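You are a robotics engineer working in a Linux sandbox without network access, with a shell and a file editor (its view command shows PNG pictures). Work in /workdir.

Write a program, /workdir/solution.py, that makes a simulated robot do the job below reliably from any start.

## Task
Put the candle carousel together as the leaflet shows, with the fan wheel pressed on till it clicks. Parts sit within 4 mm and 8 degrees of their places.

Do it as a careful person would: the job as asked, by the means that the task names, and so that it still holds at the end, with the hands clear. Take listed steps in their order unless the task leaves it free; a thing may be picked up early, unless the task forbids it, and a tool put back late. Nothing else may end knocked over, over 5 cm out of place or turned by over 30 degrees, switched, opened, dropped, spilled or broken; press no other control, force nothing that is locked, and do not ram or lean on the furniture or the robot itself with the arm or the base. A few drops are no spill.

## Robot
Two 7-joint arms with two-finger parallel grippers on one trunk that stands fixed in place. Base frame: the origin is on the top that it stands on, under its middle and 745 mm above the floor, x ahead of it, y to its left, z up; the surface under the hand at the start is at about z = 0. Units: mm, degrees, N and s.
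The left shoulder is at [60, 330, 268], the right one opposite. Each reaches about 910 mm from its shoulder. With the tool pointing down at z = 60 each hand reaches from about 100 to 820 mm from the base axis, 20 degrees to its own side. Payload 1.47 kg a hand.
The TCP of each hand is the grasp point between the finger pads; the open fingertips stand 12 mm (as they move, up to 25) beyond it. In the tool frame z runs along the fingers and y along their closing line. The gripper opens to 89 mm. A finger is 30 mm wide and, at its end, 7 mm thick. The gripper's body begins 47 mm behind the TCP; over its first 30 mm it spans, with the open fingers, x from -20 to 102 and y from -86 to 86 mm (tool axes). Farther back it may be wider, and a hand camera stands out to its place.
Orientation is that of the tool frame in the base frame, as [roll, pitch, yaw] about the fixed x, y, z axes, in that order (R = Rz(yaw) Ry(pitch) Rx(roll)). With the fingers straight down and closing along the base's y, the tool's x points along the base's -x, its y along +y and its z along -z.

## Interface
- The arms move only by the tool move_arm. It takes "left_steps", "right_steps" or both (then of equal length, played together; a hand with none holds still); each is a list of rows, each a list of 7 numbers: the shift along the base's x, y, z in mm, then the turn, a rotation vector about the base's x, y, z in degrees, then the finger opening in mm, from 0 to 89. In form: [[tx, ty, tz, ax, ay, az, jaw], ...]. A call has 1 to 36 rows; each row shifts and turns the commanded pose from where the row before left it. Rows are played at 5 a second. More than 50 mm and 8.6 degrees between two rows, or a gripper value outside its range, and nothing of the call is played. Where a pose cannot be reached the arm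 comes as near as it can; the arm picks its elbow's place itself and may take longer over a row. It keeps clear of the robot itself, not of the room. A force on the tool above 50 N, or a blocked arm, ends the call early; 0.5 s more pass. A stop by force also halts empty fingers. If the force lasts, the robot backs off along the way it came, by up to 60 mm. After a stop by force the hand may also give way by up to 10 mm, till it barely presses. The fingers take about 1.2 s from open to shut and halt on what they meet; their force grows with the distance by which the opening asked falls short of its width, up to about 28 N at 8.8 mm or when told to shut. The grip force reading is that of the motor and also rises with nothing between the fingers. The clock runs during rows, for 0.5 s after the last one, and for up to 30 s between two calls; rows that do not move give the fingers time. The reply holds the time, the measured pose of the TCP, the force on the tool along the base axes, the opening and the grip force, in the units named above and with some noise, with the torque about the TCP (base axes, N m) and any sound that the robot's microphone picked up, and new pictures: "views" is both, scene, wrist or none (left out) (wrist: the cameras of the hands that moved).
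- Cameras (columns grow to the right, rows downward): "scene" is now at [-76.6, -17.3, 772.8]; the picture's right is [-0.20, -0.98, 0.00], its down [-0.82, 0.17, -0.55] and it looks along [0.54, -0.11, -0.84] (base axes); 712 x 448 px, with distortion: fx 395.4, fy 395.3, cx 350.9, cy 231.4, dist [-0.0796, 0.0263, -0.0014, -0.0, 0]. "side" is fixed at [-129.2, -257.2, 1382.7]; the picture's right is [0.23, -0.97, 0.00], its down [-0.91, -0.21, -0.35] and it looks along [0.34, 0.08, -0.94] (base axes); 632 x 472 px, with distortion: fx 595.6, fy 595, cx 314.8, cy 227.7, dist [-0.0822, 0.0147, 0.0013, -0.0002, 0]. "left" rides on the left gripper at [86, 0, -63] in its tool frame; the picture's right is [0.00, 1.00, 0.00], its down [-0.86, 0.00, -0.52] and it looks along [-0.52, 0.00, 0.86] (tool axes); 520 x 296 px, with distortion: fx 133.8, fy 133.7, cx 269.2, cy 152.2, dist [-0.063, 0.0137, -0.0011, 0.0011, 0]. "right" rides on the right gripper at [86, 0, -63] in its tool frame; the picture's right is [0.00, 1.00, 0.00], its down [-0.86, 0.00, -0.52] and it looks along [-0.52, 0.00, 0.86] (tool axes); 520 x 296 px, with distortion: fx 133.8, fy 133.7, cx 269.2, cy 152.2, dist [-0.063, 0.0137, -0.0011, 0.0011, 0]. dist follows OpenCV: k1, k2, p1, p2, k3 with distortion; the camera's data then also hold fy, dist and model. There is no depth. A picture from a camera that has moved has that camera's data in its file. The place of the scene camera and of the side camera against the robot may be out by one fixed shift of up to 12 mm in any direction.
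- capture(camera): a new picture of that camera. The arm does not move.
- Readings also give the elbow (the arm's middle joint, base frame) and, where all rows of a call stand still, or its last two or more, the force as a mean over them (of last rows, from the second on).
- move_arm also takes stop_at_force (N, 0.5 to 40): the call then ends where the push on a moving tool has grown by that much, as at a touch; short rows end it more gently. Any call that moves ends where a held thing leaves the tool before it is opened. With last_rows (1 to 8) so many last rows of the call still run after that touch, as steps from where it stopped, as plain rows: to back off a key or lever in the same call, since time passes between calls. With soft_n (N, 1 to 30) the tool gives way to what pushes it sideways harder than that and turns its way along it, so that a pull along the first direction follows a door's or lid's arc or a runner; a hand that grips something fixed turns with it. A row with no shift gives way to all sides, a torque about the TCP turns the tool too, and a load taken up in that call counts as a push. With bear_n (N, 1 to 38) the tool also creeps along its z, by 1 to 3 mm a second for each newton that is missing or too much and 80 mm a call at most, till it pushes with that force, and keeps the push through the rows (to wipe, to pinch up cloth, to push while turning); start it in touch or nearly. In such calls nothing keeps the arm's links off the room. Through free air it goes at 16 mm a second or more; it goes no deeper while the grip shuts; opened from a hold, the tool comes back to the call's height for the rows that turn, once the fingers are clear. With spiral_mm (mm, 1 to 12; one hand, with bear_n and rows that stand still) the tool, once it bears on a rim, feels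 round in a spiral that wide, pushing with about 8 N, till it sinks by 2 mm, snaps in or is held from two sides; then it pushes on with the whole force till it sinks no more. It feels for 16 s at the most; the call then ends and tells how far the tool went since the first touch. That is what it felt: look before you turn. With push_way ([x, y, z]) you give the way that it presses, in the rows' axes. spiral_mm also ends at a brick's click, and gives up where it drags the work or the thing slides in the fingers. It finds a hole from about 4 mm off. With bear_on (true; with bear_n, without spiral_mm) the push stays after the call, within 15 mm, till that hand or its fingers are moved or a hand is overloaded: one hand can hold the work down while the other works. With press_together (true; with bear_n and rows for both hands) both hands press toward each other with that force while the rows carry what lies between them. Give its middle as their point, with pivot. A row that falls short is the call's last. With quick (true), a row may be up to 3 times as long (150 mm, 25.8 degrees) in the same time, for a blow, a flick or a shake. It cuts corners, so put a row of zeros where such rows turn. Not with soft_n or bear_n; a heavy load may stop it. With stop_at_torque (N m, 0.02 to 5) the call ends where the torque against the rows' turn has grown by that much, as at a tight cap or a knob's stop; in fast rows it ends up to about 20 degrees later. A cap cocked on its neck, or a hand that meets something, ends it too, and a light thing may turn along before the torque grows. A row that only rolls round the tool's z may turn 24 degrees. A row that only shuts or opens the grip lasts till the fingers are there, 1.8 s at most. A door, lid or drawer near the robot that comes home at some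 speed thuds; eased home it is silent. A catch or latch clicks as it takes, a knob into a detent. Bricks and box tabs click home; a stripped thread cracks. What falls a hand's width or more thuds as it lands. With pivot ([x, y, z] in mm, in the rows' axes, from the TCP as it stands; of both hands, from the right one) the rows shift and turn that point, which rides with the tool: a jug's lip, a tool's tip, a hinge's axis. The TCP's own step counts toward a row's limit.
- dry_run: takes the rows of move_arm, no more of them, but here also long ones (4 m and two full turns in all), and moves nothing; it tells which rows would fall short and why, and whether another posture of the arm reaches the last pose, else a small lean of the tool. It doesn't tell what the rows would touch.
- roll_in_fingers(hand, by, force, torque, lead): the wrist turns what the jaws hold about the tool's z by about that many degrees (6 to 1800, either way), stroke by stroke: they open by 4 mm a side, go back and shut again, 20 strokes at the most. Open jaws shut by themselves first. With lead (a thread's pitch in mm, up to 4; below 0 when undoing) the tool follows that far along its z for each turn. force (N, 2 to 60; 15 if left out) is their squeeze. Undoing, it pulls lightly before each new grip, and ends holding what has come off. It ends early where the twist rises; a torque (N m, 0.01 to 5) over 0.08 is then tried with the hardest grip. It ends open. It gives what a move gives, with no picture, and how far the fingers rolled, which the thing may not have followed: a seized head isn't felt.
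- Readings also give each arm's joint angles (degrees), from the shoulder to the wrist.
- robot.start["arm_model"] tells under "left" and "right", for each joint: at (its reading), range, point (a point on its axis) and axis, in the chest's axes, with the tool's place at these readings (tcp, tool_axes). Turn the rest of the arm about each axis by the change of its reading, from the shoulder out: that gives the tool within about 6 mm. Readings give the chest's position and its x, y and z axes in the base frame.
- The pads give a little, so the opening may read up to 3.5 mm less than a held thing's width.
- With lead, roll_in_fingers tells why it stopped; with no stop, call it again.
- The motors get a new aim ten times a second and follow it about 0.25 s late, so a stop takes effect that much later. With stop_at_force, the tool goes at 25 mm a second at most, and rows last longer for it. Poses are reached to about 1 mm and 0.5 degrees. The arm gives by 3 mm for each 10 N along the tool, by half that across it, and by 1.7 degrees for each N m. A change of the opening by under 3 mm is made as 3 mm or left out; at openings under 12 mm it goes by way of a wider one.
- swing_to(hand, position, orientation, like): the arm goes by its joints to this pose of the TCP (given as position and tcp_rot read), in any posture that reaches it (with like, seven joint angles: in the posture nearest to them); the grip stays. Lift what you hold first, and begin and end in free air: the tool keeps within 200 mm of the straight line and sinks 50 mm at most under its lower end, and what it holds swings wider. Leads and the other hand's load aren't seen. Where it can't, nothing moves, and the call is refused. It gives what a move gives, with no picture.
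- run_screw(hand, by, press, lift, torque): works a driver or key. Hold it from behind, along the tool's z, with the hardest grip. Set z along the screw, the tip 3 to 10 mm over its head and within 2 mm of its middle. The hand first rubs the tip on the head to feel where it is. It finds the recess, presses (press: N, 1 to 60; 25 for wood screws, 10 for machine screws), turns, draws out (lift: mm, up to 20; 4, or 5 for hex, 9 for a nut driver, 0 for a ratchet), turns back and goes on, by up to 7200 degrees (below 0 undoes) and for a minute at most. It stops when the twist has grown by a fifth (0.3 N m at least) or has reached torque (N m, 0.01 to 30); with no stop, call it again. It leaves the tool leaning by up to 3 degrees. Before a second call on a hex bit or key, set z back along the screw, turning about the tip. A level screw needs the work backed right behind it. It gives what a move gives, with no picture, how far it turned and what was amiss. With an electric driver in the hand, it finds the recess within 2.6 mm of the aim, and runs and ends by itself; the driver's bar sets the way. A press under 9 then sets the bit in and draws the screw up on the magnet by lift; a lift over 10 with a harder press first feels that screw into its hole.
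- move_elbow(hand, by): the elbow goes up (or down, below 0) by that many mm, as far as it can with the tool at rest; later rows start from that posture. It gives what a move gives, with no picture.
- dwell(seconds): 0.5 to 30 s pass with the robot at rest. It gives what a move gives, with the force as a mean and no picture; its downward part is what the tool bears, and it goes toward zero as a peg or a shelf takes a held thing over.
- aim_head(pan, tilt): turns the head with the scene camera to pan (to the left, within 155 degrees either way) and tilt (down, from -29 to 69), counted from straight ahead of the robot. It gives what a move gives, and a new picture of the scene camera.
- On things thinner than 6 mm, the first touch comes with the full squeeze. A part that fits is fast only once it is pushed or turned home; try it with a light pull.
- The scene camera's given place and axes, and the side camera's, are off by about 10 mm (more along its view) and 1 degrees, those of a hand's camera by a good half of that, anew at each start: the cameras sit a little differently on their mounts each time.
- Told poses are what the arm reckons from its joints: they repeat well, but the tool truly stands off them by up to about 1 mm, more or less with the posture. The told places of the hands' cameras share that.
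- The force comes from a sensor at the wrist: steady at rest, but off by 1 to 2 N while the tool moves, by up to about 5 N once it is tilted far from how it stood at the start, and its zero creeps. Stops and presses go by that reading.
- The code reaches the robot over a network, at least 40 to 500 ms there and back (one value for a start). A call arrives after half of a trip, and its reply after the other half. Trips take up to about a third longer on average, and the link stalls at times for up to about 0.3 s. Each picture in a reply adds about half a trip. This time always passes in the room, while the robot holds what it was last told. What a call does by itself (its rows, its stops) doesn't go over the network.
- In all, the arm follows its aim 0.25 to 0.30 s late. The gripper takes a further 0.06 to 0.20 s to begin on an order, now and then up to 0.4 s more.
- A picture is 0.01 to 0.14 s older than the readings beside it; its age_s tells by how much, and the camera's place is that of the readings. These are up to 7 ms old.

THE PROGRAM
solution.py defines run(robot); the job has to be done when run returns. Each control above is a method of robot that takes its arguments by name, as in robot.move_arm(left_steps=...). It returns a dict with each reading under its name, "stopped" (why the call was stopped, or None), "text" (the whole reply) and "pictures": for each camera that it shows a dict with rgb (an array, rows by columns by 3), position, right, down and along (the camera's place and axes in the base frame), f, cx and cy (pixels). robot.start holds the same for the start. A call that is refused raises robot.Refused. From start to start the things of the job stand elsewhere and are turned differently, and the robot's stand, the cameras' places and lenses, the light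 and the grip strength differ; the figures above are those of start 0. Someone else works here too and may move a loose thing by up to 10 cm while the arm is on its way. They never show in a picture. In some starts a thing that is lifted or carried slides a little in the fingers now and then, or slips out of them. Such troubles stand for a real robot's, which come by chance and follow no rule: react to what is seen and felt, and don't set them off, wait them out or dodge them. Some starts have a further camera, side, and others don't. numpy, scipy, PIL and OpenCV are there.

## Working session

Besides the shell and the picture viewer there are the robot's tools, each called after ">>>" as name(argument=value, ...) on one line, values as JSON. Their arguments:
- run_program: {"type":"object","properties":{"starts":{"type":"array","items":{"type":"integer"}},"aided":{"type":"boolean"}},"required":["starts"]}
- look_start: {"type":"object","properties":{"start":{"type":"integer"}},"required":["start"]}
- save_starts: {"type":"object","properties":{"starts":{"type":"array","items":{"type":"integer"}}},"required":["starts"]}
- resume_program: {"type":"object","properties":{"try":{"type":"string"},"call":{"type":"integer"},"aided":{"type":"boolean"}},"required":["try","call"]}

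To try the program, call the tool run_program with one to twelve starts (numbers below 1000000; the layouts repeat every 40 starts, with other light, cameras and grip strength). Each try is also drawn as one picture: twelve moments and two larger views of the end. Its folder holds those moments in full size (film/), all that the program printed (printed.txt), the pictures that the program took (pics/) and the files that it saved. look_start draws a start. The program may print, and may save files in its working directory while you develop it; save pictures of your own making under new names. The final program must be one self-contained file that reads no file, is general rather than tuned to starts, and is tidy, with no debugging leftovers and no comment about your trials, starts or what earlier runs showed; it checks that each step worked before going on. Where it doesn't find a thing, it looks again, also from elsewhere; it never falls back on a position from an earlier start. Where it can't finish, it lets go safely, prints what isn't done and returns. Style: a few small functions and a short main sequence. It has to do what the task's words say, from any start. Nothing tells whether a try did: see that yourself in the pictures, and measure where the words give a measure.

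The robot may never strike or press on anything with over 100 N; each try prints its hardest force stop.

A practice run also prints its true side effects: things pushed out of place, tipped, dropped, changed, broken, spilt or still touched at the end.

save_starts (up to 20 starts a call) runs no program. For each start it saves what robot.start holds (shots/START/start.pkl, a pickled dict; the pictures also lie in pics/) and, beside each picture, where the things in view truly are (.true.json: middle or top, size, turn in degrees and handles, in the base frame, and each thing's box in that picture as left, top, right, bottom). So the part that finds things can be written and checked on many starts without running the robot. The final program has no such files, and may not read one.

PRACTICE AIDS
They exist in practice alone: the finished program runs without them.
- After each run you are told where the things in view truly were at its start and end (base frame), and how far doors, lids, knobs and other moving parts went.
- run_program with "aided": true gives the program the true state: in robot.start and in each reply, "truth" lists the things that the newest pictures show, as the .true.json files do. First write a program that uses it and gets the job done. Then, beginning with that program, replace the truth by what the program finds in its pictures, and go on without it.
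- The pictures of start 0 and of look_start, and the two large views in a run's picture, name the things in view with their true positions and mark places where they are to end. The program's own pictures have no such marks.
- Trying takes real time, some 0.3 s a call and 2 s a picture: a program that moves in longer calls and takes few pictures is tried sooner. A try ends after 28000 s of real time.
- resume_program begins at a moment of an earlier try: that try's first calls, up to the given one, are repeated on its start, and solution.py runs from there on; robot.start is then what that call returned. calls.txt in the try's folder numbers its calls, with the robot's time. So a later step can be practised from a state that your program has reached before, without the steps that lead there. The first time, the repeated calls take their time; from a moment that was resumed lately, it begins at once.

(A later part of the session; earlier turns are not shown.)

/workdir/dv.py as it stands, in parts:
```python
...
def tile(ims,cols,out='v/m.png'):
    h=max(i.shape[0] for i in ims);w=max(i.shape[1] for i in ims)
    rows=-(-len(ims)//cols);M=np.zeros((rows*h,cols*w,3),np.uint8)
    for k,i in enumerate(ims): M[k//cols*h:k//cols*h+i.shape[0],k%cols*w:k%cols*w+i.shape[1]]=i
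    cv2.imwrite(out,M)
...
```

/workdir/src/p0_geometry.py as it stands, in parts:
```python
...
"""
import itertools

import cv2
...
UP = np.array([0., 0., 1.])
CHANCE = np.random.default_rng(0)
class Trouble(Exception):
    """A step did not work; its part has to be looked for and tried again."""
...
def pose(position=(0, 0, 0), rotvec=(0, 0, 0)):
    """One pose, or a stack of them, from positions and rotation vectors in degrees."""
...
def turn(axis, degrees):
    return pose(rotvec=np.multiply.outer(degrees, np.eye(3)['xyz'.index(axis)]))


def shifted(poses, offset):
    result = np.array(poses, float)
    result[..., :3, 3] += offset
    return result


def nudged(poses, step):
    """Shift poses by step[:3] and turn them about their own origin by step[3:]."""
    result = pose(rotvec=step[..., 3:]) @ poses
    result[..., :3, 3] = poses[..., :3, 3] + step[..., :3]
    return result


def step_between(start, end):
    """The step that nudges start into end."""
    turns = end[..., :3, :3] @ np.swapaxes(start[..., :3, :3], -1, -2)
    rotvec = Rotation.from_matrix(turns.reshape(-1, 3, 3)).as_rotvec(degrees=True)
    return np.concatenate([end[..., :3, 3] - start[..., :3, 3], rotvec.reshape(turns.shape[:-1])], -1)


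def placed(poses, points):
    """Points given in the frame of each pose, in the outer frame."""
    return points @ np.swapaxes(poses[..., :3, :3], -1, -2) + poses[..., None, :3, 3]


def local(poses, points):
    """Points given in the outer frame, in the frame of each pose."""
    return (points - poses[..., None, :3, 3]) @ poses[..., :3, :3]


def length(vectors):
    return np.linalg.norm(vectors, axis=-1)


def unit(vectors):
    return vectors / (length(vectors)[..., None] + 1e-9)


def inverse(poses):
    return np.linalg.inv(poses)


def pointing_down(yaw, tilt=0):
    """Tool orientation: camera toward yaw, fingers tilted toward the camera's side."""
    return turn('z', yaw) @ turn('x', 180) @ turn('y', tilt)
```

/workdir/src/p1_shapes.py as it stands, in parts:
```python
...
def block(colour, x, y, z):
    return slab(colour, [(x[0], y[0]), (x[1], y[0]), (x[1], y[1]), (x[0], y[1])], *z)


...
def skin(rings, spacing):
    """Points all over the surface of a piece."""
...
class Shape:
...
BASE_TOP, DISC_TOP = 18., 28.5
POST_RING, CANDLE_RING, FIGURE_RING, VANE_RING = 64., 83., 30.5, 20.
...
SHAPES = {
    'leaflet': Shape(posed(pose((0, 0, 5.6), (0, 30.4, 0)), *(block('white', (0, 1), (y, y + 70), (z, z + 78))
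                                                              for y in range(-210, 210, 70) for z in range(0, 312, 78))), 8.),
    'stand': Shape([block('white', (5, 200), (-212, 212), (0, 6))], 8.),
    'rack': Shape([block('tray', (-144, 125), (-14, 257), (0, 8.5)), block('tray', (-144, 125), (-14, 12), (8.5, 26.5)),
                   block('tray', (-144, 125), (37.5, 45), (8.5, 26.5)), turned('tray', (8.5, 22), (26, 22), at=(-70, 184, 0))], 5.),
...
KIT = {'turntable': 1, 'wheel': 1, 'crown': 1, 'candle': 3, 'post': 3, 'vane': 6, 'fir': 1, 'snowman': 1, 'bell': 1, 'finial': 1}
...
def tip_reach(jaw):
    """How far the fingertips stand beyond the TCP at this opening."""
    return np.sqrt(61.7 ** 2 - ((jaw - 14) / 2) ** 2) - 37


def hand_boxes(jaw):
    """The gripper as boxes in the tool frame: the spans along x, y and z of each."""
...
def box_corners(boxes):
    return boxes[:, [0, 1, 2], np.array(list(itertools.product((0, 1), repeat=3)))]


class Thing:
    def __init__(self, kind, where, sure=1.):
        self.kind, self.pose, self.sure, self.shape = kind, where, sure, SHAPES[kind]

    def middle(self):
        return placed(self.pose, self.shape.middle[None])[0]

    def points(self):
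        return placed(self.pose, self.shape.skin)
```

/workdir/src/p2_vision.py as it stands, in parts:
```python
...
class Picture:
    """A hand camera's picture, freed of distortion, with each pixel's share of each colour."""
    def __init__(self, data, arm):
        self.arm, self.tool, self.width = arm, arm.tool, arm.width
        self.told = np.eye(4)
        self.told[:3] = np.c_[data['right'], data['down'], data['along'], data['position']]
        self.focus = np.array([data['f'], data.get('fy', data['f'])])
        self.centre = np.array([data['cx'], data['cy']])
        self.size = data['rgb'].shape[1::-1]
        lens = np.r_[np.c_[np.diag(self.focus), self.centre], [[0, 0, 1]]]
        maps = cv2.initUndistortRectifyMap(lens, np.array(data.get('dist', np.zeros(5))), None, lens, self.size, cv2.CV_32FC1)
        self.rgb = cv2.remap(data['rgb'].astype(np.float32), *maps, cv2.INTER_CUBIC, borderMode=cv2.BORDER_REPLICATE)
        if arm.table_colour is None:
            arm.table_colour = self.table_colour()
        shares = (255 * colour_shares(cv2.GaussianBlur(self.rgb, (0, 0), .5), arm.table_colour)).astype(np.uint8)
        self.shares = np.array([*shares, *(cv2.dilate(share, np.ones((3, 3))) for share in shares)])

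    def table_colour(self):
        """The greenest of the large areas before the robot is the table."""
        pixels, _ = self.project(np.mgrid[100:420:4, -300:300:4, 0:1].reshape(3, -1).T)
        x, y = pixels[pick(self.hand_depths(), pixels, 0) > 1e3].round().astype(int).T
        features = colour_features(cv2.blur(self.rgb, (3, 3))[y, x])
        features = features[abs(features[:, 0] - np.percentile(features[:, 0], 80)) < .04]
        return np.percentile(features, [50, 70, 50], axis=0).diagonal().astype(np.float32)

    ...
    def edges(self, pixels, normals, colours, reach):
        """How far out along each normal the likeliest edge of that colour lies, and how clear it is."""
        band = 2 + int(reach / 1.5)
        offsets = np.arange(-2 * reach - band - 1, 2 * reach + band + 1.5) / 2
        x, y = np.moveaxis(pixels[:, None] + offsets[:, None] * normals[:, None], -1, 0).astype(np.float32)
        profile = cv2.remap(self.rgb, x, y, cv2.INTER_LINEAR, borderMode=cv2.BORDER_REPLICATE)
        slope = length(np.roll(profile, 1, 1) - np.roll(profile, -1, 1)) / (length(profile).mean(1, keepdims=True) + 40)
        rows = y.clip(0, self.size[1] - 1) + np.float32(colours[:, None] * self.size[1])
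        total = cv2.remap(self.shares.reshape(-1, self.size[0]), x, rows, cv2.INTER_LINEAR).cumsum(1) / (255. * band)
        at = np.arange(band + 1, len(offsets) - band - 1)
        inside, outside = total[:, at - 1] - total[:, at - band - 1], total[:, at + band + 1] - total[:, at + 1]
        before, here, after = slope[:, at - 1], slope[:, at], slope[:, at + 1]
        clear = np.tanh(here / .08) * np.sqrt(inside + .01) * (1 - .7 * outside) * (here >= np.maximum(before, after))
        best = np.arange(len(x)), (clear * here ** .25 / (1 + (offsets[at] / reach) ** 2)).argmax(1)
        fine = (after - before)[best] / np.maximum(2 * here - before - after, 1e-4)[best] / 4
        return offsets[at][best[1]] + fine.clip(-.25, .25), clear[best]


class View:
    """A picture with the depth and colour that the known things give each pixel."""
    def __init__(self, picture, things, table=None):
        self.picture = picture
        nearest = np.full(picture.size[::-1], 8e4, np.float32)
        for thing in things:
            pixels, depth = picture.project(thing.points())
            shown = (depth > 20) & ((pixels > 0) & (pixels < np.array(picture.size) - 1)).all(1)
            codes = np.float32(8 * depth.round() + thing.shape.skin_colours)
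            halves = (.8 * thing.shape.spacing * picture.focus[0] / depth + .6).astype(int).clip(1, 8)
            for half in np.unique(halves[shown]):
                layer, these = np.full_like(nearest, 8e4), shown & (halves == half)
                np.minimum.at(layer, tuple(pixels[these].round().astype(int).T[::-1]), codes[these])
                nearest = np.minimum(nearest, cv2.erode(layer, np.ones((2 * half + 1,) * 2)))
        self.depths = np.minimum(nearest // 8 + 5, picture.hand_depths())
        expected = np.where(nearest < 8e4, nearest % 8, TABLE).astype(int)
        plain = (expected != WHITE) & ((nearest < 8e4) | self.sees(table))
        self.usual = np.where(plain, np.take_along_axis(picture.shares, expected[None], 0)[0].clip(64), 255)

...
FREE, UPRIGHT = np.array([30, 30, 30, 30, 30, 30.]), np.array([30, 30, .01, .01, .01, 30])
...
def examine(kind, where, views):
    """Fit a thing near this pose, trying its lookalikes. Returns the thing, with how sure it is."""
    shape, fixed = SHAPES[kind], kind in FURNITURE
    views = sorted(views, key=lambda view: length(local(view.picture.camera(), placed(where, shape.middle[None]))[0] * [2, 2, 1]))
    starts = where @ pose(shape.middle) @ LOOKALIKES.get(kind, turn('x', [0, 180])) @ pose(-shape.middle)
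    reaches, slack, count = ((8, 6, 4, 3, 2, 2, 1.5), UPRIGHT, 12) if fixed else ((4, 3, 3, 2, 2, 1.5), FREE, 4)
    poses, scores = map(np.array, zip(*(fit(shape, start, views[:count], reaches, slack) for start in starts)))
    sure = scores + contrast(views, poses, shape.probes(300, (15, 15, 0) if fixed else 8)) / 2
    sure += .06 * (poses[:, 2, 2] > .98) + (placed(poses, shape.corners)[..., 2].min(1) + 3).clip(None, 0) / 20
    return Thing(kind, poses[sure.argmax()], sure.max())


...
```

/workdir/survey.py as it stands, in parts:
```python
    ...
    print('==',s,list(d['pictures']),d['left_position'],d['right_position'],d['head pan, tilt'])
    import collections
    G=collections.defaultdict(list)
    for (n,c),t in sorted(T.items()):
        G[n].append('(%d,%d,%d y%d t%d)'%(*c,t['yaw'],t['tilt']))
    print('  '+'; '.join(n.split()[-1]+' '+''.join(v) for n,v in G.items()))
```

```bash
cd /workdir && python - <<'E'
import re
def sub(f,a,b,n=1):
    s=open(f).read(); assert a in s,(f,a); open(f,'w').write(s.replace(a,b,n))
sub('src/p0_geometry.py','import itertools\n','import collections\nimport functools\nimport itertools\n')
sub('src/p0_geometry.py','''def nudged(poses, step):''','''def raised(poses, height):
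    return shifted(poses, height * UP)


def backed(tools, distance):
    return shifted(tools, -distance * tools[..., :3, 2])


def nudged(poses, step):''')
sub('src/p0_geometry.py','''def placed(poses, points):''','''def apart(first, second):
    return length(first[..., :3, 3] - second[..., :3, 3])


def angle(first, second):
    return np.degrees(np.arccos((first * second).sum(-1).clip(-1, 1)))


def placed(poses, points):''')
sub('src/p1_shapes.py','''class Thing:
    def __init__(self, kind, where, sure=1.):
        self.kind, self.pose, self.sure, self.shape = kind, where, sure, SHAPES[kind]
''','''@functools.lru_cache(8)
def hand_shape(jaw):
    return Shape([block('dark', *box) for box in hand_boxes(jaw)], 5.)


class Thing:
    def __init__(self, kind, where, sure=1., shape=None):
        self.kind, self.pose, self.sure, self.shape = kind, where, sure, shape or SHAPES[kind]
''')
# picture: keep bytes
sub('src/p2_vision.py',"self.rgb = cv2.remap(data['rgb'].astype(np.float32), *maps,","self.rgb = cv2.remap(np.ascontiguousarray(data['rgb'], np.uint8), *maps,")
sub('src/p2_vision.py',"cv2.GaussianBlur(self.rgb, (0, 0), .5)","cv2.GaussianBlur(np.float32(self.rgb), (0, 0), .5)")
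sub('src/p2_vision.py',"cv2.blur(self.rgb, (3, 3))","cv2.blur(np.float32(self.rgb), (3, 3))")
sub('src/p2_vision.py',"profile = cv2.remap(self.rgb, x, y,","profile = cv2.remap(np.float32(self.rgb), x, y,")
sub('src/p2_vision.py',"self.usual = np.where(plain, np.take_along_axis(picture.shares, expected[None], 0)[0].clip(64), 255)","self.usual = np.where(plain, np.take_along_axis(picture.shares, expected[None], 0)[0].clip(64), np.uint8(255))")
sub('src/p2_vision.py',"((8, 6, 4, 3, 2, 2, 1.5), UPRIGHT, 12)","((14, 9, 6, 4, 3, 2, 1.5), UPRIGHT, 12)")
E
cat > src/p3_arm.py <<'E'


# ---------------------------------------------------------------- arms

LINK_RADIUS = 60
BALL = LINK_RADIUS * unit(CHANCE.normal(size=(60, 3)))


class Arm:
    """One arm: its readings, its kinematics and its plain moves."""

    def __init__(self, robot, side):
        self.robot, self.side = robot, side
        self.sign = 1 if side == 'left' else -1
        model = robot.start['arm_model'][side]
        chest = np.eye(4)
        chest[:3] = np.c_[np.transpose(robot.start['chest axes']), robot.start['chest position']]
        self.zero = np.array(model['at'], float)
        self.limits = np.array(model['range'], float).T
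        self.pivots = placed(chest, np.array(model['point'], float))
        self.axes = unit(np.array(model['axis'], float) @ chest[:3, :3].T)
        self.flange = np.eye(4)
        self.flange[:3] = np.c_[np.transpose(model['tool_axes']), model['tcp']]
        self.flange = chest @ self.flange
        self.mount_error = np.eye(4)
        self.table_colour = self.other = self.held = self.grip = None
        self.jaw, self.clicks = 89., 0
        self.read(robot.start)

    def read(self, reply):
        self.tool = pose(reply[self.side + '_position'])
        self.tool[:3, :3] = Rotation.from_euler('xyz', reply[self.side + '_tcp_rot'], degrees=True).as_matrix()
        self.force = np.array(reply[self.side + '_wrist_force'], float)
        self.width = reply[self.side + '_gripper_width']
        self.joints = np.array(reply[self.side + '_joint angles'], float)
        self.clicks += any(sound in reply['text'].partition('heard')[2] for sound in ('snap', 'click'))
        if self.held:
            self.held.pose = self.tool @ inverse(self.grip.tool)
            if self.width < self.grip.width - 7:
                raise Trouble(f'the {self.held.kind} slipped out')
        return reply

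    def chain(self, joints):
        """Tool poses, joint places and joint axes for a stack of joint angles."""
        frame, places, axes = np.tile(np.eye(4), (len(joints), 1, 1)), [], []
        turns = pose(rotvec=(joints - self.zero).T[..., None] * self.axes[:, None])
        for pivot, axis, joint in zip(self.pivots, self.axes, turns):
            places.append(placed(frame, pivot[None])[:, 0])
            axes.append(frame[:, :3, :3] @ axis)
            frame = frame @ shifted(joint, pivot - joint[:, :3, :3] @ pivot)
        return frame @ self.flange, np.stack(places, 1), np.stack(axes, 1)

    def spine(self, joints):
        """Points along the middle of the links, from the elbow to the wrist."""
        tools, places, axes = self.chain(joints)
        elbow, wrist, along = places[:, 3], places[:, 4], axes[:, 4]
        bend = wrist + ((elbow - wrist) * along).sum(1, keepdims=True) * along
        return np.stack([places[:, 2], elbow, *np.linspace(bend, wrist, 9), backed(tools, 235)[:, :3, 3]], 1)

    def hand(self):
        return Thing('hand', self.tool, shape=hand_shape(round(self.width)))

    def body(self, joints=None):
        """Points all over the arm, as it stands with its load or else in the given posture."""
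        if joints is None:
            joints, load = self.joints, [thing.points() for thing in (self.hand(), self.held) if thing]
        else:
            load = [placed(self.chain(joints[None])[0][0], hand_shape(89).skin)]
        spine = self.spine(joints[None])[0]
        spine = np.r_[spine, np.linspace(self.pivots[0], spine[0], 6)]
        return np.concatenate([*(spine[:, None] + BALL), *load])

    def follow(self, goals, joints, rounds=25):
        """Joint angles for the goals, from these on, and how strained each posture is."""
        weights = np.array([1, 1, 1, 5, 5, 5])
        for _ in range(rounds):
            tools, places, axes = self.chain(joints)
            error = step_between(tools, goals) * weights
            levers = np.radians(np.cross(axes, tools[:, None, :3, 3] - places))
            jacobian = np.concatenate([levers, axes], 2) * weights
            easy = np.clip(joints, self.limits[0] + 25, self.limits[1] - 25) * [1, 1, 0, 1, 1, 1, 1]
            pull = jacobian @ error[..., None] + .1 * (easy - joints)[..., None]
            change = np.linalg.solve(jacobian @ np.swapaxes(jacobian, 1, 2) + .2 * np.eye(7), pull)[..., 0]
            change *= 25 / np.maximum(25, abs(change).max(1, keepdims=True))
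            joints = np.clip(joints + change, self.limits[0] + 6, self.limits[1] - 6)
        strain = (length((joints - easy) * [1, 1, .4, 1, 1, 1, 1]) + np.maximum(0, 20 - abs(joints[:, 5]))
                  + np.maximum(0, abs(joints[:, 4]) - 80) / 4 + abs(joints[:, 6]) / 50)
        return joints, np.where(length(error) < 4, strain, np.inf)

    def reach(self, goals):
        """The least strained elbow-up posture for each goal, and its strain."""
        wrists = goals[:, :3, 3] - 150 * goals[:, :3, 2] - self.pivots[0]
        bearing = np.degrees(np.arctan2(wrists[:, 1], wrists[:, 0]))
        twist = (np.degrees(np.arctan2(goals[:, 0, 1], -goals[:, 1, 1])) - bearing + 180) % 360 - 180
        seeds = np.array([[0, -10, 0, 120, roll, bend, 0] for roll, bend in ((0, 60), (60, 50), (-60, 50), (0, -30))])
        seeds = seeds[:, None] + self.sign * (np.outer(-bearing, np.eye(7)[0]) + np.outer(.9 * twist, np.eye(7)[6]))
        joints, strain = self.follow(np.tile(goals, (4, 1, 1)), seeds.reshape(-1, 7))
        best = strain.reshape(4, -1).argmin(0) * len(goals) + np.arange(len(goals))
        return joints[best], strain[best]

    def play(self, steps, **options):
        rows = [[*map(float, step), float(self.jaw)] for step in steps]
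        return self.read(self.robot.move_arm(**{self.side + '_steps': rows}, **options))

    def glide(self, goal, pace=35, **options):
        """Move along a straight line. Returns why the move was stopped, if it was."""
        step = step_between(self.tool, goal)
        count = int(max(length(step[:3]) / pace, length(step[3:]) / 8)) + 1
        for first in range(0, count, 36):
            stopped = self.play([step / count] * min(36, count - first), **options)['stopped']
            if stopped:
                return stopped
        return None

    def settle(self, goal, pace=15):
        """Move to a pose close by, exactly."""
        for _ in range(3):
            if self.glide(goal, pace):
                break
            if length(step_between(self.tool, goal)) < .35:
                return
        if apart(self.tool, goal) > 2:
            raise Trouble(f'the {self.side} hand did not get to its place')

    def swing(self, joints):
        """Move by the joints, in short stretches so that the way is the planned one."""
        postures = np.linspace(self.joints, joints, int(abs(joints - self.joints)[:6].max() / 50) + 2)[1:]
        for tool, posture in zip(self.chain(postures)[0], postures):
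            angles = Rotation.from_matrix((tool @ turn('x', .02))[:3, :3]).as_euler('xyz', degrees=True)
            reply = self.robot.swing_to(hand=self.side, position=tool[:3, 3].tolist(), orientation=angles.tolist(), like=posture.tolist())
            if self.read(reply)['stopped']:
                raise Trouble(reply['stopped'])

    def rest(self, **options):
        return self.play(np.zeros((2, 6)), **options)

    def set_jaw(self, jaw):
        if jaw != self.jaw:
            self.jaw = jaw
            self.play(np.zeros((3, 6)))

    def picture(self):
        return Picture(self.rest(views='wrist')['pictures'][self.side], self)
E
cat > src/p4_cell.py <<'E'


# ---------------------------------------------------------------- the cell, and moving about in it

class Cell:
    """The two arms and what is known of the things around them."""

    def __init__(self, robot):
        self.robot = robot
        self.arms = left, right = Arm(robot, 'left'), Arm(robot, 'right')
        left.other, right.other = right, left
        self.fixed, self.built, self.loose = [Thing('robot', np.eye(4))], [], []
        self.table = None
        self.low, self.high = np.array([-900., -590, -6]), np.array([660., 420, 2000])

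    def things(self, but=None):
        held = [arm.held for arm in self.arms if arm.held]
        return [thing for thing in self.fixed + self.built + self.loose if thing is not but and thing not in held]

    def middle(self):
        return (self.low[1] + self.high[1]) / 2

    def part(self, kind):
        return next(thing for thing in self.built if thing.kind == kind)

    def holder(self):
        return next((arm for arm in self.arms if arm.held), None)

    def parking(self, arm):
        tool = pose((270, self.middle() + arm.sign * min(430, self.high[1] - self.middle() - 140), 400)) @ pointing_down(0)
        return tool, arm.reach(tool[None])[0][0]

    def room(self, arm, but=None, parked=True):
        """The room for an arm, with the other arm parked or else as it stands."""
        other = arm.other.body(self.parking(arm.other)[1] if parked else None)
        return Room(np.concatenate([other] + [thing.points() for thing in self.things(but)]), self.low, self.high)

    def views(self, pictures, but=None):
        """The pictures, with all else that is known to be in them."""
        things = self.things(but) + [arm.held for arm in self.arms if arm.held not in (None, but)]
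        return [View(picture, things + [picture.arm.other.hand()], self.table) for picture in pictures]


class Room:
    """Points to keep clear of, within walls. Gaps count up to FAR."""
    FAR = 35

    def __init__(self, points, low=-np.inf, high=np.inf):
        self.points, self.low, self.high = points, low, high
        self.tree = cKDTree(points, balanced_tree=False)

    def wall_gap(self, points):
        return np.minimum(points - self.low, self.high - points).min((-1, -2))

    def gap(self, points, radius=0):
        nearest = self.tree.query(points, distance_upper_bound=self.FAR + radius)[0].min(-1)
        return np.minimum(np.minimum(nearest, self.wall_gap(points)) - radius, self.FAR)

    def hand_gap(self, tools, jaw):
        boxes = hand_boxes(jaw)
        corners = placed(tools, box_corners(boxes).reshape(-1, 3))
        gaps = np.minimum(self.wall_gap(corners), self.FAR)
        points = within(self.points, corners, self.FAR)
        for k in np.flatnonzero(gaps > 0):
            near = within(local(tools[k], points), np.swapaxes(boxes, 1, 2), gaps[k])
            beyond = (abs(near.T[:, None] - boxes.mean(2).T[..., None]) - np.diff(boxes).swapaxes(0, 1) / 2).clip(0)
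            gaps[k] = np.sqrt((beyond ** 2).sum(0).min(initial=gaps[k] ** 2))
        return gaps

    def arm_gap(self, arm, tools, joints):
        """The least gap of the hand, its load and the links, in each pose."""
        gaps = np.minimum(self.hand_gap(tools, arm.width), self.gap(arm.spine(joints), LINK_RADIUS))
        if arm.held:
            gaps = np.minimum(gaps, self.gap(placed(tools @ inverse(arm.grip.tool), arm.held.shape.skin[::5])))
        return gaps


def within(points, corners, margin):
    """The points inside the box around some corners."""
    for axis in range(3):
        span = corners[..., axis]
        points = points[(points[:, axis] > span.min() - margin) & (points[:, axis] < span.max() + margin)]
    return points


def lowest(arm, tool):
    """The height of the lowest point of the hand and its load."""
    points = box_corners(hand_boxes(arm.width)).reshape(-1, 3)
    if arm.held:
        points = np.r_[points, local(arm.grip.tool, arm.held.shape.corners)]
    return placed(tool, points)[:, 2].min()


def routes(cell, arm, goal, joints):
    """Free ways to a goal, the lowest first: a straight rise, a swing and a straight descent."""
    room = cell.room(arm, parked=False)
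    ends, postures = np.array([arm.tool, goal]), np.array([arm.joints, joints])
    floors = np.array([lowest(arm, end) for end in ends])
    margins = np.minimum(room.arm_gap(arm, ends, postures) - 2, 8)
    inward = np.c_[[300, cell.middle() + 150 * arm.sign] - ends[:, :2, 3], [0, 0]]
    for level, pull in itertools.product(range(100, 400, 45), (0, .3)):
        tops = shifted(ends, np.outer((level - floors).clip(0), UP) + pull * inward)
        turns, strain = arm.follow(tops, postures, 12)
        swing = np.linspace(*turns, int(max(apart(*tops) / 25, abs(turns[1] - turns[0]).max() / 10)) + 2)
        if np.isinf(strain).any() or room.arm_gap(arm, arm.chain(swing)[0], swing).min() < 25:
            continue
        counts = (apart(ends, tops) / 12).astype(int) + 2
        if all(room.arm_gap(arm, np.linspace(ends[k], tops[k], counts[k]), np.linspace(postures[k], turns[k], counts[k])).min() > margins[k]
               for k in (0, 1)):
            yield tops[0], turns[1]


def travel(cell, arm, goal, joints, detour=True):
    """Bring a hand to a pose without touching anything, by way of its parking place if need be."""
    joints = arm.follow(goal[None], joints[None], 12)[0][0]
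    for top, posture in routes(cell, arm, goal, joints):
        try:
            stopped = apart(arm.tool, top) > 3 and arm.glide(top)
            if not stopped:
                arm.swing(posture)
                stopped = apart(arm.tool, goal) > 3 and arm.glide(goal)
        except cell.robot.Refused:
            continue
        if stopped or apart(arm.tool, goal) > 5:
            raise Trouble(f'the {arm.side} hand was held up: {stopped}')
        return
    if not detour:
        raise Trouble(f'no free way for the {arm.side} hand')
    travel(cell, arm, *cell.parking(arm), detour=False)
    travel(cell, arm, goal, joints, detour=False)


def park(cell, arm):
    tool, joints = cell.parking(arm)
    if apart(arm.tool, tool) > 20:
        travel(cell, arm, tool, joints, detour=False)


def go(cell, arm, goal, joints=None):
    """Travel to a pose, with the other arm out of the way."""
    park(cell, arm.other)
    travel(cell, arm, goal, arm.reach(goal[None])[0][0] if joints is None else joints)
E
cat > src/p5_grips.py <<'E'


# ---------------------------------------------------------------- steps and grips

def ring(radius, height, angles):
    return turn('z', angles) @ pose((radius, 0, height))


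# The leaflet's steps: the part, the part that its seats are reckoned from, those seats, and how deep it goes in.
Step = collections.namedtuple('Step', 'kind parent seats depth')
STEPS = [
    Step('turntable', 'base', ring(0, 4.5, [60]), 13.5),
    Step('fir', 'turntable', ring(FIGURE_RING, DISC_TOP - 8, [240]), 8),
    Step('snowman', 'turntable', ring(FIGURE_RING, DISC_TOP - 8, [0]), 8),
    Step('bell', 'turntable', ring(FIGURE_RING, DISC_TOP - 8, [120]), 8),
    Step('post', 'base', ring(POST_RING, 4.5, [0, 120, 240]), 13.5),
    Step('crown', 'base', ring(0, 128, [0]), 45.5),
    Step('candle', 'base', ring(CANDLE_RING, 4, [60, 180, 300]), 15),
    Step('wheel', 'crown', ring(0, 50, [30]), 10.5),
    Step('vane', 'wheel', ring(VANE_RING, -10, range(0, 360, 60)), 10),
    Step('finial', 'wheel', ring(0, -9, [0]), 9),
]
SPINNING = 'turntable', 'fir', 'snowman', 'bell', 'wheel', 'vane', 'finial'
FOLDS = {'turntable': 3, 'crown': 3, 'wheel': 6, 'vane': 1}


def symmetries(kind):
    return turn('z', np.arange(0, 360, 360 / FOLDS.get(kind, 24)))


def pinch(point, width, depth, cost=0, roll=0, yaws=(0,), play=200):
    """A place to pinch a part: the width there, how far the tips go past it, and the tilt that costs 1."""
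    return [(pose(point, (roll, 0, 0)) @ turn('z', yaw), width, depth, cost, play) for yaw in yaws]


PINCHES = {
    'turntable': pinch((0, 0, 125), 8, 17, yaws=(0, 30, 60, 90), play=20) + pinch((0, 0, 55), 14, 12, 2, yaws=(0, 60)),
    'fir': pinch((0, 0, 31), 21.6, 9) + pinch((0, 0, 44), 16, 9, 1) + pinch((0, 0, 14.5), 26, 9, 1),
    'snowman': pinch((0, 0, 38), 18, 9) + pinch((0, 0, 19), 25, 9, 1),
    'bell': pinch((0, 0, 27), 19, 9) + pinch((0, 0, 10), 26, 9, 1) + pinch((0, 0, 46), 6.6, 6, 2),
    'post': pinch((0, 0, 106), 18, 11) + pinch((0, 0, 70), 16.4, 9, .5) + pinch((0, 0, 35), 17, 9, 1),
    'crown': (pinch((40, 0, -5), 24, 3, yaws=[180], play=15) + pinch((40, 0, -5), 24, 3, .5, play=15)),
    'candle': pinch((0, 0, 56), 14, 9) + pinch((0, 0, 20), 14, 9, 1),
    'wheel': pinch((0, 0, -7), 60, 7, yaws=[30], play=10) + pinch((0, 0, -20), 24, 4, 1, roll=180, play=20),
    'vane': (pinch((19, 0, 16), 10, 3.5, yaws=[180], play=15) + pinch((19, 0, 16), 10, 3.5, 1.5, play=15)
             + [each for roll, width in ((0, 10), (90, 12), (180, 10), (270, 12)) for each in pinch((46, 0, 16), width, 6, 2, roll, (0, 180), 20)]
             + [each for roll in (-60, 120) for each in pinch((85, 0, 16), 2, -3, 2, roll, (0, 180), 20)]),
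    'finial': pinch((0, 0, 32), 17, 8) + pinch((0, 0, 11), 15.6, 8, 1),
}

# A grip: the tool's pose in the part's frame, and how far back the fingers are clear of the part.
Grip = collections.namedtuple('Grip', 'cost tool width standoff')
Choice = collections.namedtuple('Choice', 'cost grip frame joints')
TAKING, LEAVING = 14, 9  # How much wider than a part the fingers open.


@functools.lru_cache(None)
def grips(kind):
    """All the ways to hold a part in which only the pads touch it."""
    shape, found = SHAPES[kind], []
    room = Room(shape.skin[::2])
    for (frame, width, depth, cost, play), tilt in itertools.product(PINCHES[kind], range(-120, 121, 10)):
        for side, short in itertools.product((0, -5, 5, -10, 10), (0, 2, 4)) if abs(tilt) <= 2 * play else ():
            tool = frame @ pointing_down(0, tilt) @ pose((side, 0, depth - short - tip_reach(width)))
            if room.hand_gap(tool[None], width + TAKING)[0] > 2:
                standoff = 55 - local(tool, shape.corners)[:, 2].min()
                found.append(Grip(cost + (tilt / play) ** 2 + (side / 10) ** 2 + (short / 3.5) ** 2, tool, width, standoff))
    return found


class Station:
    """The poses, of which any will do, in which an arm is to take or leave a part."""

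    def __init__(self, arm, room, frames, spare, rise, dislike=lambda tools: 0):
        self.arm, self.room, self.frames, self.spare, self.rise, self.dislike = arm, room, frames, spare, rise, dislike

    def rough(self, grip):
        """The least that each pose can cost: by the tool's tilt, and endless where the hand meets the table."""
        tools = self.frames @ grip.tool
        corners = box_corners(np.r_[hand_boxes(grip.width), hand_boxes(grip.width + self.spare)]).reshape(-1, 3)
        clear = (tools[:, 2, :3] @ corners.T).min(1) + tools[:, 2, 3] > 1.2
        return np.where(clear, (angle(tools[:, :3, 2], -UP) / 45) ** 2 + self.dislike(tools), np.inf)

    def rate(self, grip):
        """The cost of each pose, with the way in and the way out, and the posture for it."""
        costs, tools = self.rough(grip), self.frames @ grip.tool
        costs[np.argsort(costs)[36:]] = np.inf
        ways = [tools, backed(tools, grip.standoff), raised(tools, self.rise), backed(tools, 18), raised(tools, self.rise / 2)]
        gaps, joints = np.where(np.isfinite(costs), Room.FAR, 0.), np.zeros((len(tools), 7))
        for way, jaw in [(tools, grip.width)] + [(way, grip.width + self.spare) for way in ways]:
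            if (free := gaps > 1).any():
                gaps[free] = np.minimum(gaps[free], self.room.hand_gap(way[free], jaw))
        if (free := gaps > 1).any():
            joints[free] = self.arm.reach(tools[free])[0]
            postures, strain = self.arm.follow(np.concatenate([way[free] for way in ways[:3]]), np.tile(joints[free], (3, 1)), 10)
            costs[free] += strain.reshape(3, -1).max(0) / 20
            gaps[free] = np.minimum(gaps[free], self.room.gap(self.arm.spine(postures), LINK_RADIUS + 10).reshape(3, -1).min(0))
        return np.where(gaps > 1, costs + ((8 - gaps).clip(0) / 4) ** 2 + (Room.FAR - gaps) / 100, np.inf), joints

    def best(self, grip):
        costs, joints = self.rate(grip)
        return Choice(costs.min(), grip, self.frames[costs.argmin()], joints[costs.argmin()])


def cheapest(kind, *stations, enough=6):
    """Grips that suit all the stations, the cheapest first, each as its choice at the first station."""
    bounds = np.array([grip.cost + sum(np.min(station.rough(grip)) for station in stations) for grip in grips(kind)])
    found = []
    for index in np.argsort(bounds)[:min(np.isfinite(bounds).sum(), 250)]:
        grip = grips(kind)[index]
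        choice = stations[0].best(grip)
        cost = grip.cost + choice.cost
        for station in stations[1:]:
            cost += station.best(grip).cost if np.isfinite(cost) else 0
        found += [choice._replace(cost=cost)] * bool(np.isfinite(cost))
        if len(found) >= enough and min(each.cost for each in found) < bounds[index] + len(found) / enough:
            break
    return sorted(found, key=lambda choice: choice.cost)


class Relay:
    """The ways in which an arm can take a part from the other hand and then seat it."""

    def __init__(self, cell, arm, step):
        self.turns = symmetries(step.kind)
        self.choices = cheapest(step.kind, seat_station(cell, arm, step), enough=20)

    def rough(self, given):
        tips = [placed(grip.tool, np.array([[0, 0, 15]]))[0] for grip in [given] + [each.grip for each in self.choices[:1]]]
        return max(0, 35 - length(tips[0] - tips[-1])) / 10

    def best(self, given):
        """The best grip beside the given one, with those turns of the part that keep the hands apart."""
        hands = [hand_shape(round(given.width + spare)).skin for spare in (0, LEAVING)]
        room, best = Room(placed(given.tool, np.concatenate(hands))), Choice(np.inf, None, None, None)
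        for choice in self.choices:
            if choice.cost < best.cost:
                tools = self.turns @ choice.grip.tool
                gaps = np.min([room.hand_gap(backed(tools, back), choice.grip.width + spare) for back, spare in ((0, 0), (0, TAKING), (25, TAKING))], 0)
                cost = choice.cost + (max(0, 9 - gaps.max()) / 3) ** 2
                if gaps.max() > 2.5 and cost < best.cost:
                    best = choice._replace(cost=cost, frame=self.turns[gaps > max(2.5, min(gaps.max() - 1, 8))])
        return best


def free_seats(cell, step):
    seats = cell.part(step.parent).pose @ step.seats
    return [seat for seat in seats if not any(thing.kind == step.kind and apart(thing.pose, seat) < 12 for thing in cell.built)]


def seat_station(cell, arm, step, but=None):
    """Where to leave a part. The camera sees most from outside the carousel and from low down."""
    axis = cell.part('base').pose[:2, 3]

    def dislike(tools):
        outside = length(tools[:, :2, 3] + 86 * tools[:, :2, 0] - axis) - length(tools[:, :2, 3] - axis)
        return 1.5 * (tools[:, 2, 0] + .3).clip(0) + (86 - outside) / 400

    frames = np.concatenate([seat @ symmetries(step.kind) for seat in free_seats(cell, step)])
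    return Station(arm, cell.room(arm, but), frames, LEAVING, step.depth + HOVER, dislike)


def pick_frames(part):
    """The poses that a part can be taken to have. The fingers roll a vane by a little as they shut."""
    if part.kind == 'vane':
        return part.pose @ pose((0, 0, 16), np.outer([0, -15, 15], [1, 0, 0])) @ pose((0, 0, -16))
    frames = part.pose @ symmetries(part.kind)
    if part.kind == 'crown':
        return np.r_[frames, frames @ pose((0, 0, -10), (180, 0, 0))]
    return frames if part.kind in FOLDS else frames @ turn('z', np.degrees(np.arctan2(part.pose[2, 1], part.pose[2, 0])))


HOVER, LIFT = 18, 45


def plan_pick(cell, part, step):
    """The arm and the grip for a part: one that also seats it, or else one from which the other hand can take it."""
    arms = [arm for arm in cell.arms if arm.sign * (part.middle()[1] - cell.middle()) > -150]
    sources = [Station(arm, cell.room(arm, part), pick_frames(part), TAKING, LIFT) for arm in arms]
    plans = [(choice.cost, choice, source.arm) for source in sources
             for choice in cheapest(part.kind, source, seat_station(cell, source.arm, step, part))[:3]]
    if min((cost for cost, _, _ in plans), default=np.inf) > 8:
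        plans += [(choice.cost + 3, choice, source.arm) for source in sources
                  for choice in cheapest(part.kind, source, Relay(cell, source.arm.other, step), enough=4)[:3]]
    if not plans:
        raise Trouble(f'there is no room to grip the {part.kind}')
    return min(plans, key=lambda plan: plan[0])[1:]
E
cat > fake.py <<'E'
# offline planning helpers
import pickle,time,sys,os
exec(''.join(open('/workdir/src/'+f).read() for f in sorted(os.listdir('/workdir/src')) if f[0]=='p'))
np.set_printoptions(suppress=True,precision=1,linewidth=170)
def ypr(T): return np.r_[T[:3,3],Rotation.from_matrix(T[:3,:3]).as_euler('xyz',degrees=True)]
def tilt(T): return np.degrees(np.arccos(np.clip(T[2,2],-1,1)))
class Fake:
    class Refused(Exception): pass
    def __init__(s,n): s.start=pickle.load(open(f'/workdir/shots/{n}/start.pkl','rb'))
def fake_cell(n):
    things,table=pickle.load(open(f'/workdir/v/th{n}.pkl','rb')); c=Cell(Fake(n)); things=[Thing(t.kind,t.pose,t.sure) for t in things]
    c.table=table; c.low[1]=table[:,1].min(); c.high[:2]=table.max(0)[:2]
    c.fixed=[t for t in things if t.kind in('robot','rack','tray','leaflet','stand')]; c.built=[t for t in things if t.kind=='base']; c.loose=[t for t in things if t.kind in KIT]
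    return c
def gdesc(g):
    z=g.tool[:3,2]; tip=placed(g.tool,np.array([[0,0,tip_reach(g.width)]]))[0]
    return 'c%.1f w%.0f tip%s z%s x%s'%(g.cost,g.width,tip.round().astype(int),z.round(1),g.tool[:3,0].round(1))
E
cat > t.py <<'E'
from fake import *
for k in KIT:
    t0=time.time(); print(k,len(grips(k)),'%.1fs'%(time.time()-t0),end='; ')
print()
for s in map(int,sys.argv[1:]):
    c=fake_cell(s); print('start',s)
    for step in STEPS:
        while free_seats(c,step):
            parts=[t for t in c.loose if t.kind==step.kind]
            if not parts: print('  none',step.kind); c.built.append(Thing(step.kind,free_seats(c,step)[0])); continue
            part=parts[0]; t0=time.time()
            try:
                ch,arm=plan_pick(c,part,step); c.loose.remove(part)
                pl=seat_station(c,arm,step).best(ch.grip); tk=''
                if not pl.cost<9:
                    r=Relay(c,arm.other,step).best(ch.grip); pl=seat_station(c,arm.other,step).best(r.grip); tk=' RELAY '+gdesc(r.grip)
                print('  %s t%.0f %s cost %.1f lean %.0f | %s | place %.1f %.1fs%s'%(part.kind,tilt(part.pose),arm.side[0],ch.cost,180-tilt(ch.frame@ch.grip.tool),gdesc(ch.grip),pl.cost,time.time()-t0,tk))
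                c.built.append(Thing(step.kind,pl.frame))
            except Trouble as e:
                print('  ',part.kind,ypr(part.pose),e,'%.1fs'%(time.time()-t0)); c.loose.remove(part); c.built.append(Thing(step.kind,free_seats(c,step)[0]))
            if step.kind in('turntable','crown','wheel'): c.built[-1].pose=(c.part(step.parent).pose@step.seats)[0]
E
export OMP_NUM_THREADS=1; time python t.py 1 10
```

```text
turntable 868 0.7s; wheel 45 0.2s; crown 210 0.1s; candle 671 0.2s; post 932 0.4s; vane 1634 0.9s; fir 1069 0.5s; snowman 750 0.3s; bell 1043 0.5s; finial 750 0.2s; 
start 1
  turntable t0 l cost 0.5 lean 0 | c0.0 w8 tip[  0   0 108] z[ 0. -0. -1.] x[1. 0. 0.] | place 0.5 0.4s
  fir t101 l cost 4.7 lean 1 | c1.5 w26 tip[-10   0  11] z[-1.   0.   0.2] x[-0.2 -0.  -1. ] | place 1.0 21.9s RELAY c1.0 w16 tip[-3  0 36] z[-0.3 -0.  -0.9] x[ 0.9 -0.  -0.3]
  snowman t2 r cost 1.4 lean 21 | c0.3 w18 tip[ 2  0 28] z[-0.3 -0.  -0.9] x[ 0.9 -0.  -0.3] | place 0.7 5.9s
  none bell
  post t0 l cost 0.5 lean 10 | c0.0 w18 tip[-2  0 95] z[-0.2 -0.  -1. ] x[ 1.  -0.  -0.2] | place 0.3 1.4s
  post t0 l cost 0.4 lean 10 | c0.0 w18 tip[-2  0 95] z[-0.2 -0.  -1. ] x[ 1.  -0.  -0.2] | place 0.4 1.2s
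  post t1 l cost 0.5 lean 10 | c0.0 w18 tip[-2  0 95] z[-0.2 -0.  -1. ] x[ 1.  -0.  -0.2] | place 0.4 1.0s
  crown t0 r cost 2.6 lean 0 | c0.0 w24 tip[40  0 -8] z[ 0.  0. -1.] x[-1.  0.  0.] | place 1.3 0.7s
  candle t0 l cost 0.6 lean 10 | c0.0 w14 tip[-2  0 47] z[-0.2 -0.  -1. ] x[ 1.  -0.  -0.2] | place 0.4 3.2s
  candle t1 l cost 0.7 lean 10 | c0.0 w14 tip[-2  0 47] z[-0.2 -0.  -1. ] x[ 1.  -0.  -0.2] | place 0.5 2.6s
  candle t1 l cost 1.1 lean 1 | c0.0 w14 tip[ 0  0 47] z[ 0. -0. -1.] x[1. 0. 0.] | place 1.0 5.9s
  wheel t1 r cost 0.7 lean 1 | c0.0 w60 tip[  0   0 -14] z[ 0. -0. -1.] x[0.9 0.5 0. ] | place 0.6 0.5s
  vane t2 r cost 2.9 lean 2 | c0.3 w10 tip[19  0 14] z[ 0.  0. -1.] x[-1.  0.  0.] | place 1.7 1.4s
  vane t1 r cost 3.6 lean 1 | c0.3 w10 tip[19  0 14] z[ 0.  0. -1.] x[-1.  0.  0.] | place 1.8 1.5s
  vane t75 r cost 5.8 lean 9 | c2.5 w12 tip[50  7 16] z[-0.2  1.  -0. ] x[ 1.   0.2 -0. ] | place 1.7 10.2s RELAY c1.3 w10 tip[ 9  0 14] z[ 0.  0. -1.] x[-1.  0.  0.]
  vane t78 r cost 5.1 lean 30 | c2.2 w2 tip[84 -3 15] z[0.2 0.9 0.5] x[-1.   0.2  0.1] | place 1.8 8.2s RELAY c0.3 w10 tip[19  0 14] z[ 0.  0. -1.] x[-1.  0.  0.]
  vane t78 r cost 6.6 lean 3 | c3.0 w12 tip[56  6 16] z[ 0.  1. -0.] x[-1.  0.  0.] | place 1.8 12.8s RELAY c0.3 w10 tip[19  0 14] z[ 0.  0. -1.] x[-1.  0.  0.]
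  vane t80 r cost 5.8 lean 27 | c2.2 w2 tip[86 -3 15] z[-0.2  0.9  0.5] x[1.  0.2 0.1] | place 1.9 4.9s RELAY c0.3 w10 tip[19  0 14] z[ 0.  0. -1.] x[-1.  0.  0.]
  finial t11 l cost 3.6 lean 8 | c0.6 w17 tip[-6  0 27] z[-0.2 -0.  -1. ] x[ 1.  -0.  -0.2] | place 2.0 11.7s
start 10
  turntable t1 l cost 0.5 lean 1 | c0.0 w8 tip[  0   0 108] z[ 0. -0. -1.] x[0.9 0.5 0. ] | place 0.5 0.4s
  fir t3 l cost 1.5 lean 18 | c0.3 w22 tip[ 2  0 21] z[-0.3 -0.  -0.9] x[ 0.9 -0.  -0.3] | place 0.7 8.2s
  snowman t2 l cost 1.7 lean 31 | c0.0 w18 tip[-4  0 30] z[-0.5 -0.  -0.9] x[ 0.9 -0.  -0.5] | place 0.8 2.7s
  bell t2 l cost 1.9 lean 18 | c0.6 w19 tip[ 2  0 19] z[-0.3 -0.  -0.9] x[ 0.9 -0.  -0.3] | place 1.0 4.8s
  post t0 l cost 0.5 lean 10 | c0.0 w18 tip[-2  0 95] z[-0.2 -0.  -1. ] x[ 1.  -0.  -0.2] | place 0.3 1.3s
  post t1 l cost 0.4 lean 10 | c0.0 w18 tip[-2  0 95] z[-0.2 -0.  -1. ] x[ 1.  -0.  -0.2] | place 0.3 1.2s
  post t0 l cost 0.5 lean 10 | c0.0 w18 tip[-2  0 95] z[-0.2 -0.  -1. ] x[ 1.  -0.  -0.2] | place 0.4 1.0s
  crown t1 r cost 2.0 lean 1 | c0.3 w24 tip[40  0 -6] z[ 0.  0. -1.] x[-1.  0.  0.] | place 1.0 0.6s
  candle t1 l cost 0.6 lean 10 | c0.0 w14 tip[-2  0 47] z[-0.2 -0.  -1. ] x[ 1.  -0.  -0.2] | place 0.4 3.4s
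  candle t1 l cost 0.7 lean 10 | c0.0 w14 tip[-2  0 47] z[-0.2 -0.  -1. ] x[ 1.  -0.  -0.2] | place 0.5 2.6s
  candle t1 l cost 0.7 lean 10 | c0.0 w14 tip[-2  0 47] z[-0.2 -0.  -1. ] x[ 1.  -0.  -0.2] | place 0.5 2.1s
  wheel t0 r cost 0.7 lean 0 | c0.0 w60 tip[  0   0 -14] z[ 0. -0. -1.] x[0.9 0.5 0. ] | place 0.6 0.5s
  vane t4 r cost 3.5 lean 4 | c0.3 w10 tip[19  0 14] z[ 0.  0. -1.] x[-1.  0.  0.] | place 1.7 1.5s
  vane t3 r cost 3.9 lean 3 | c0.3 w10 tip[19  0 14] z[ 0.  0. -1.] x[-1.  0.  0.] | place 1.8 1.5s
  vane t78 r cost 5.8 lean 30 | c2.2 w2 tip[84 -3 15] z[0.2 0.9 0.5] x[-1.   0.2  0.1] | place 1.7 7.1s RELAY c0.3 w10 tip[19  0 14] z[ 0.  0. -1.] x[-1.  0.  0.]
  vane t77 r cost 5.9 lean 6 | c2.5 w12 tip[50  7 16] z[-0.2  1.  -0. ] x[-1.  -0.2  0. ] | place 1.8 8.9s RELAY c1.3 w10 tip[ 9  0 14] z[ 0.  0. -1.] x[-1.  0.  0.]
   vane [ 385.69 -436.74   12.49  -78.11   -4.16   -6.38] there is no room to grip the vane 3.3s
  vane t72 r cost 6.5 lean 34 | c2.2 w2 tip[84 -3 15] z[0.2 0.9 0.5] x[-1.   0.2  0.1] | place 2.3 9.7s RELAY c0.3 w10 tip[19  0 14] z[ 0.  0. -1.] x[-1.  0.  0.]
  finial t2 r cost 2.9 lean 10 | c0.6 w17 tip[-6  0 27] z[-0.2 -0.  -1. ] x[ 1.  -0.  -0.2] | place 2.0 20.4s
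real	3m1.452s
user	2m56.381s
sys	0m4.495s
```

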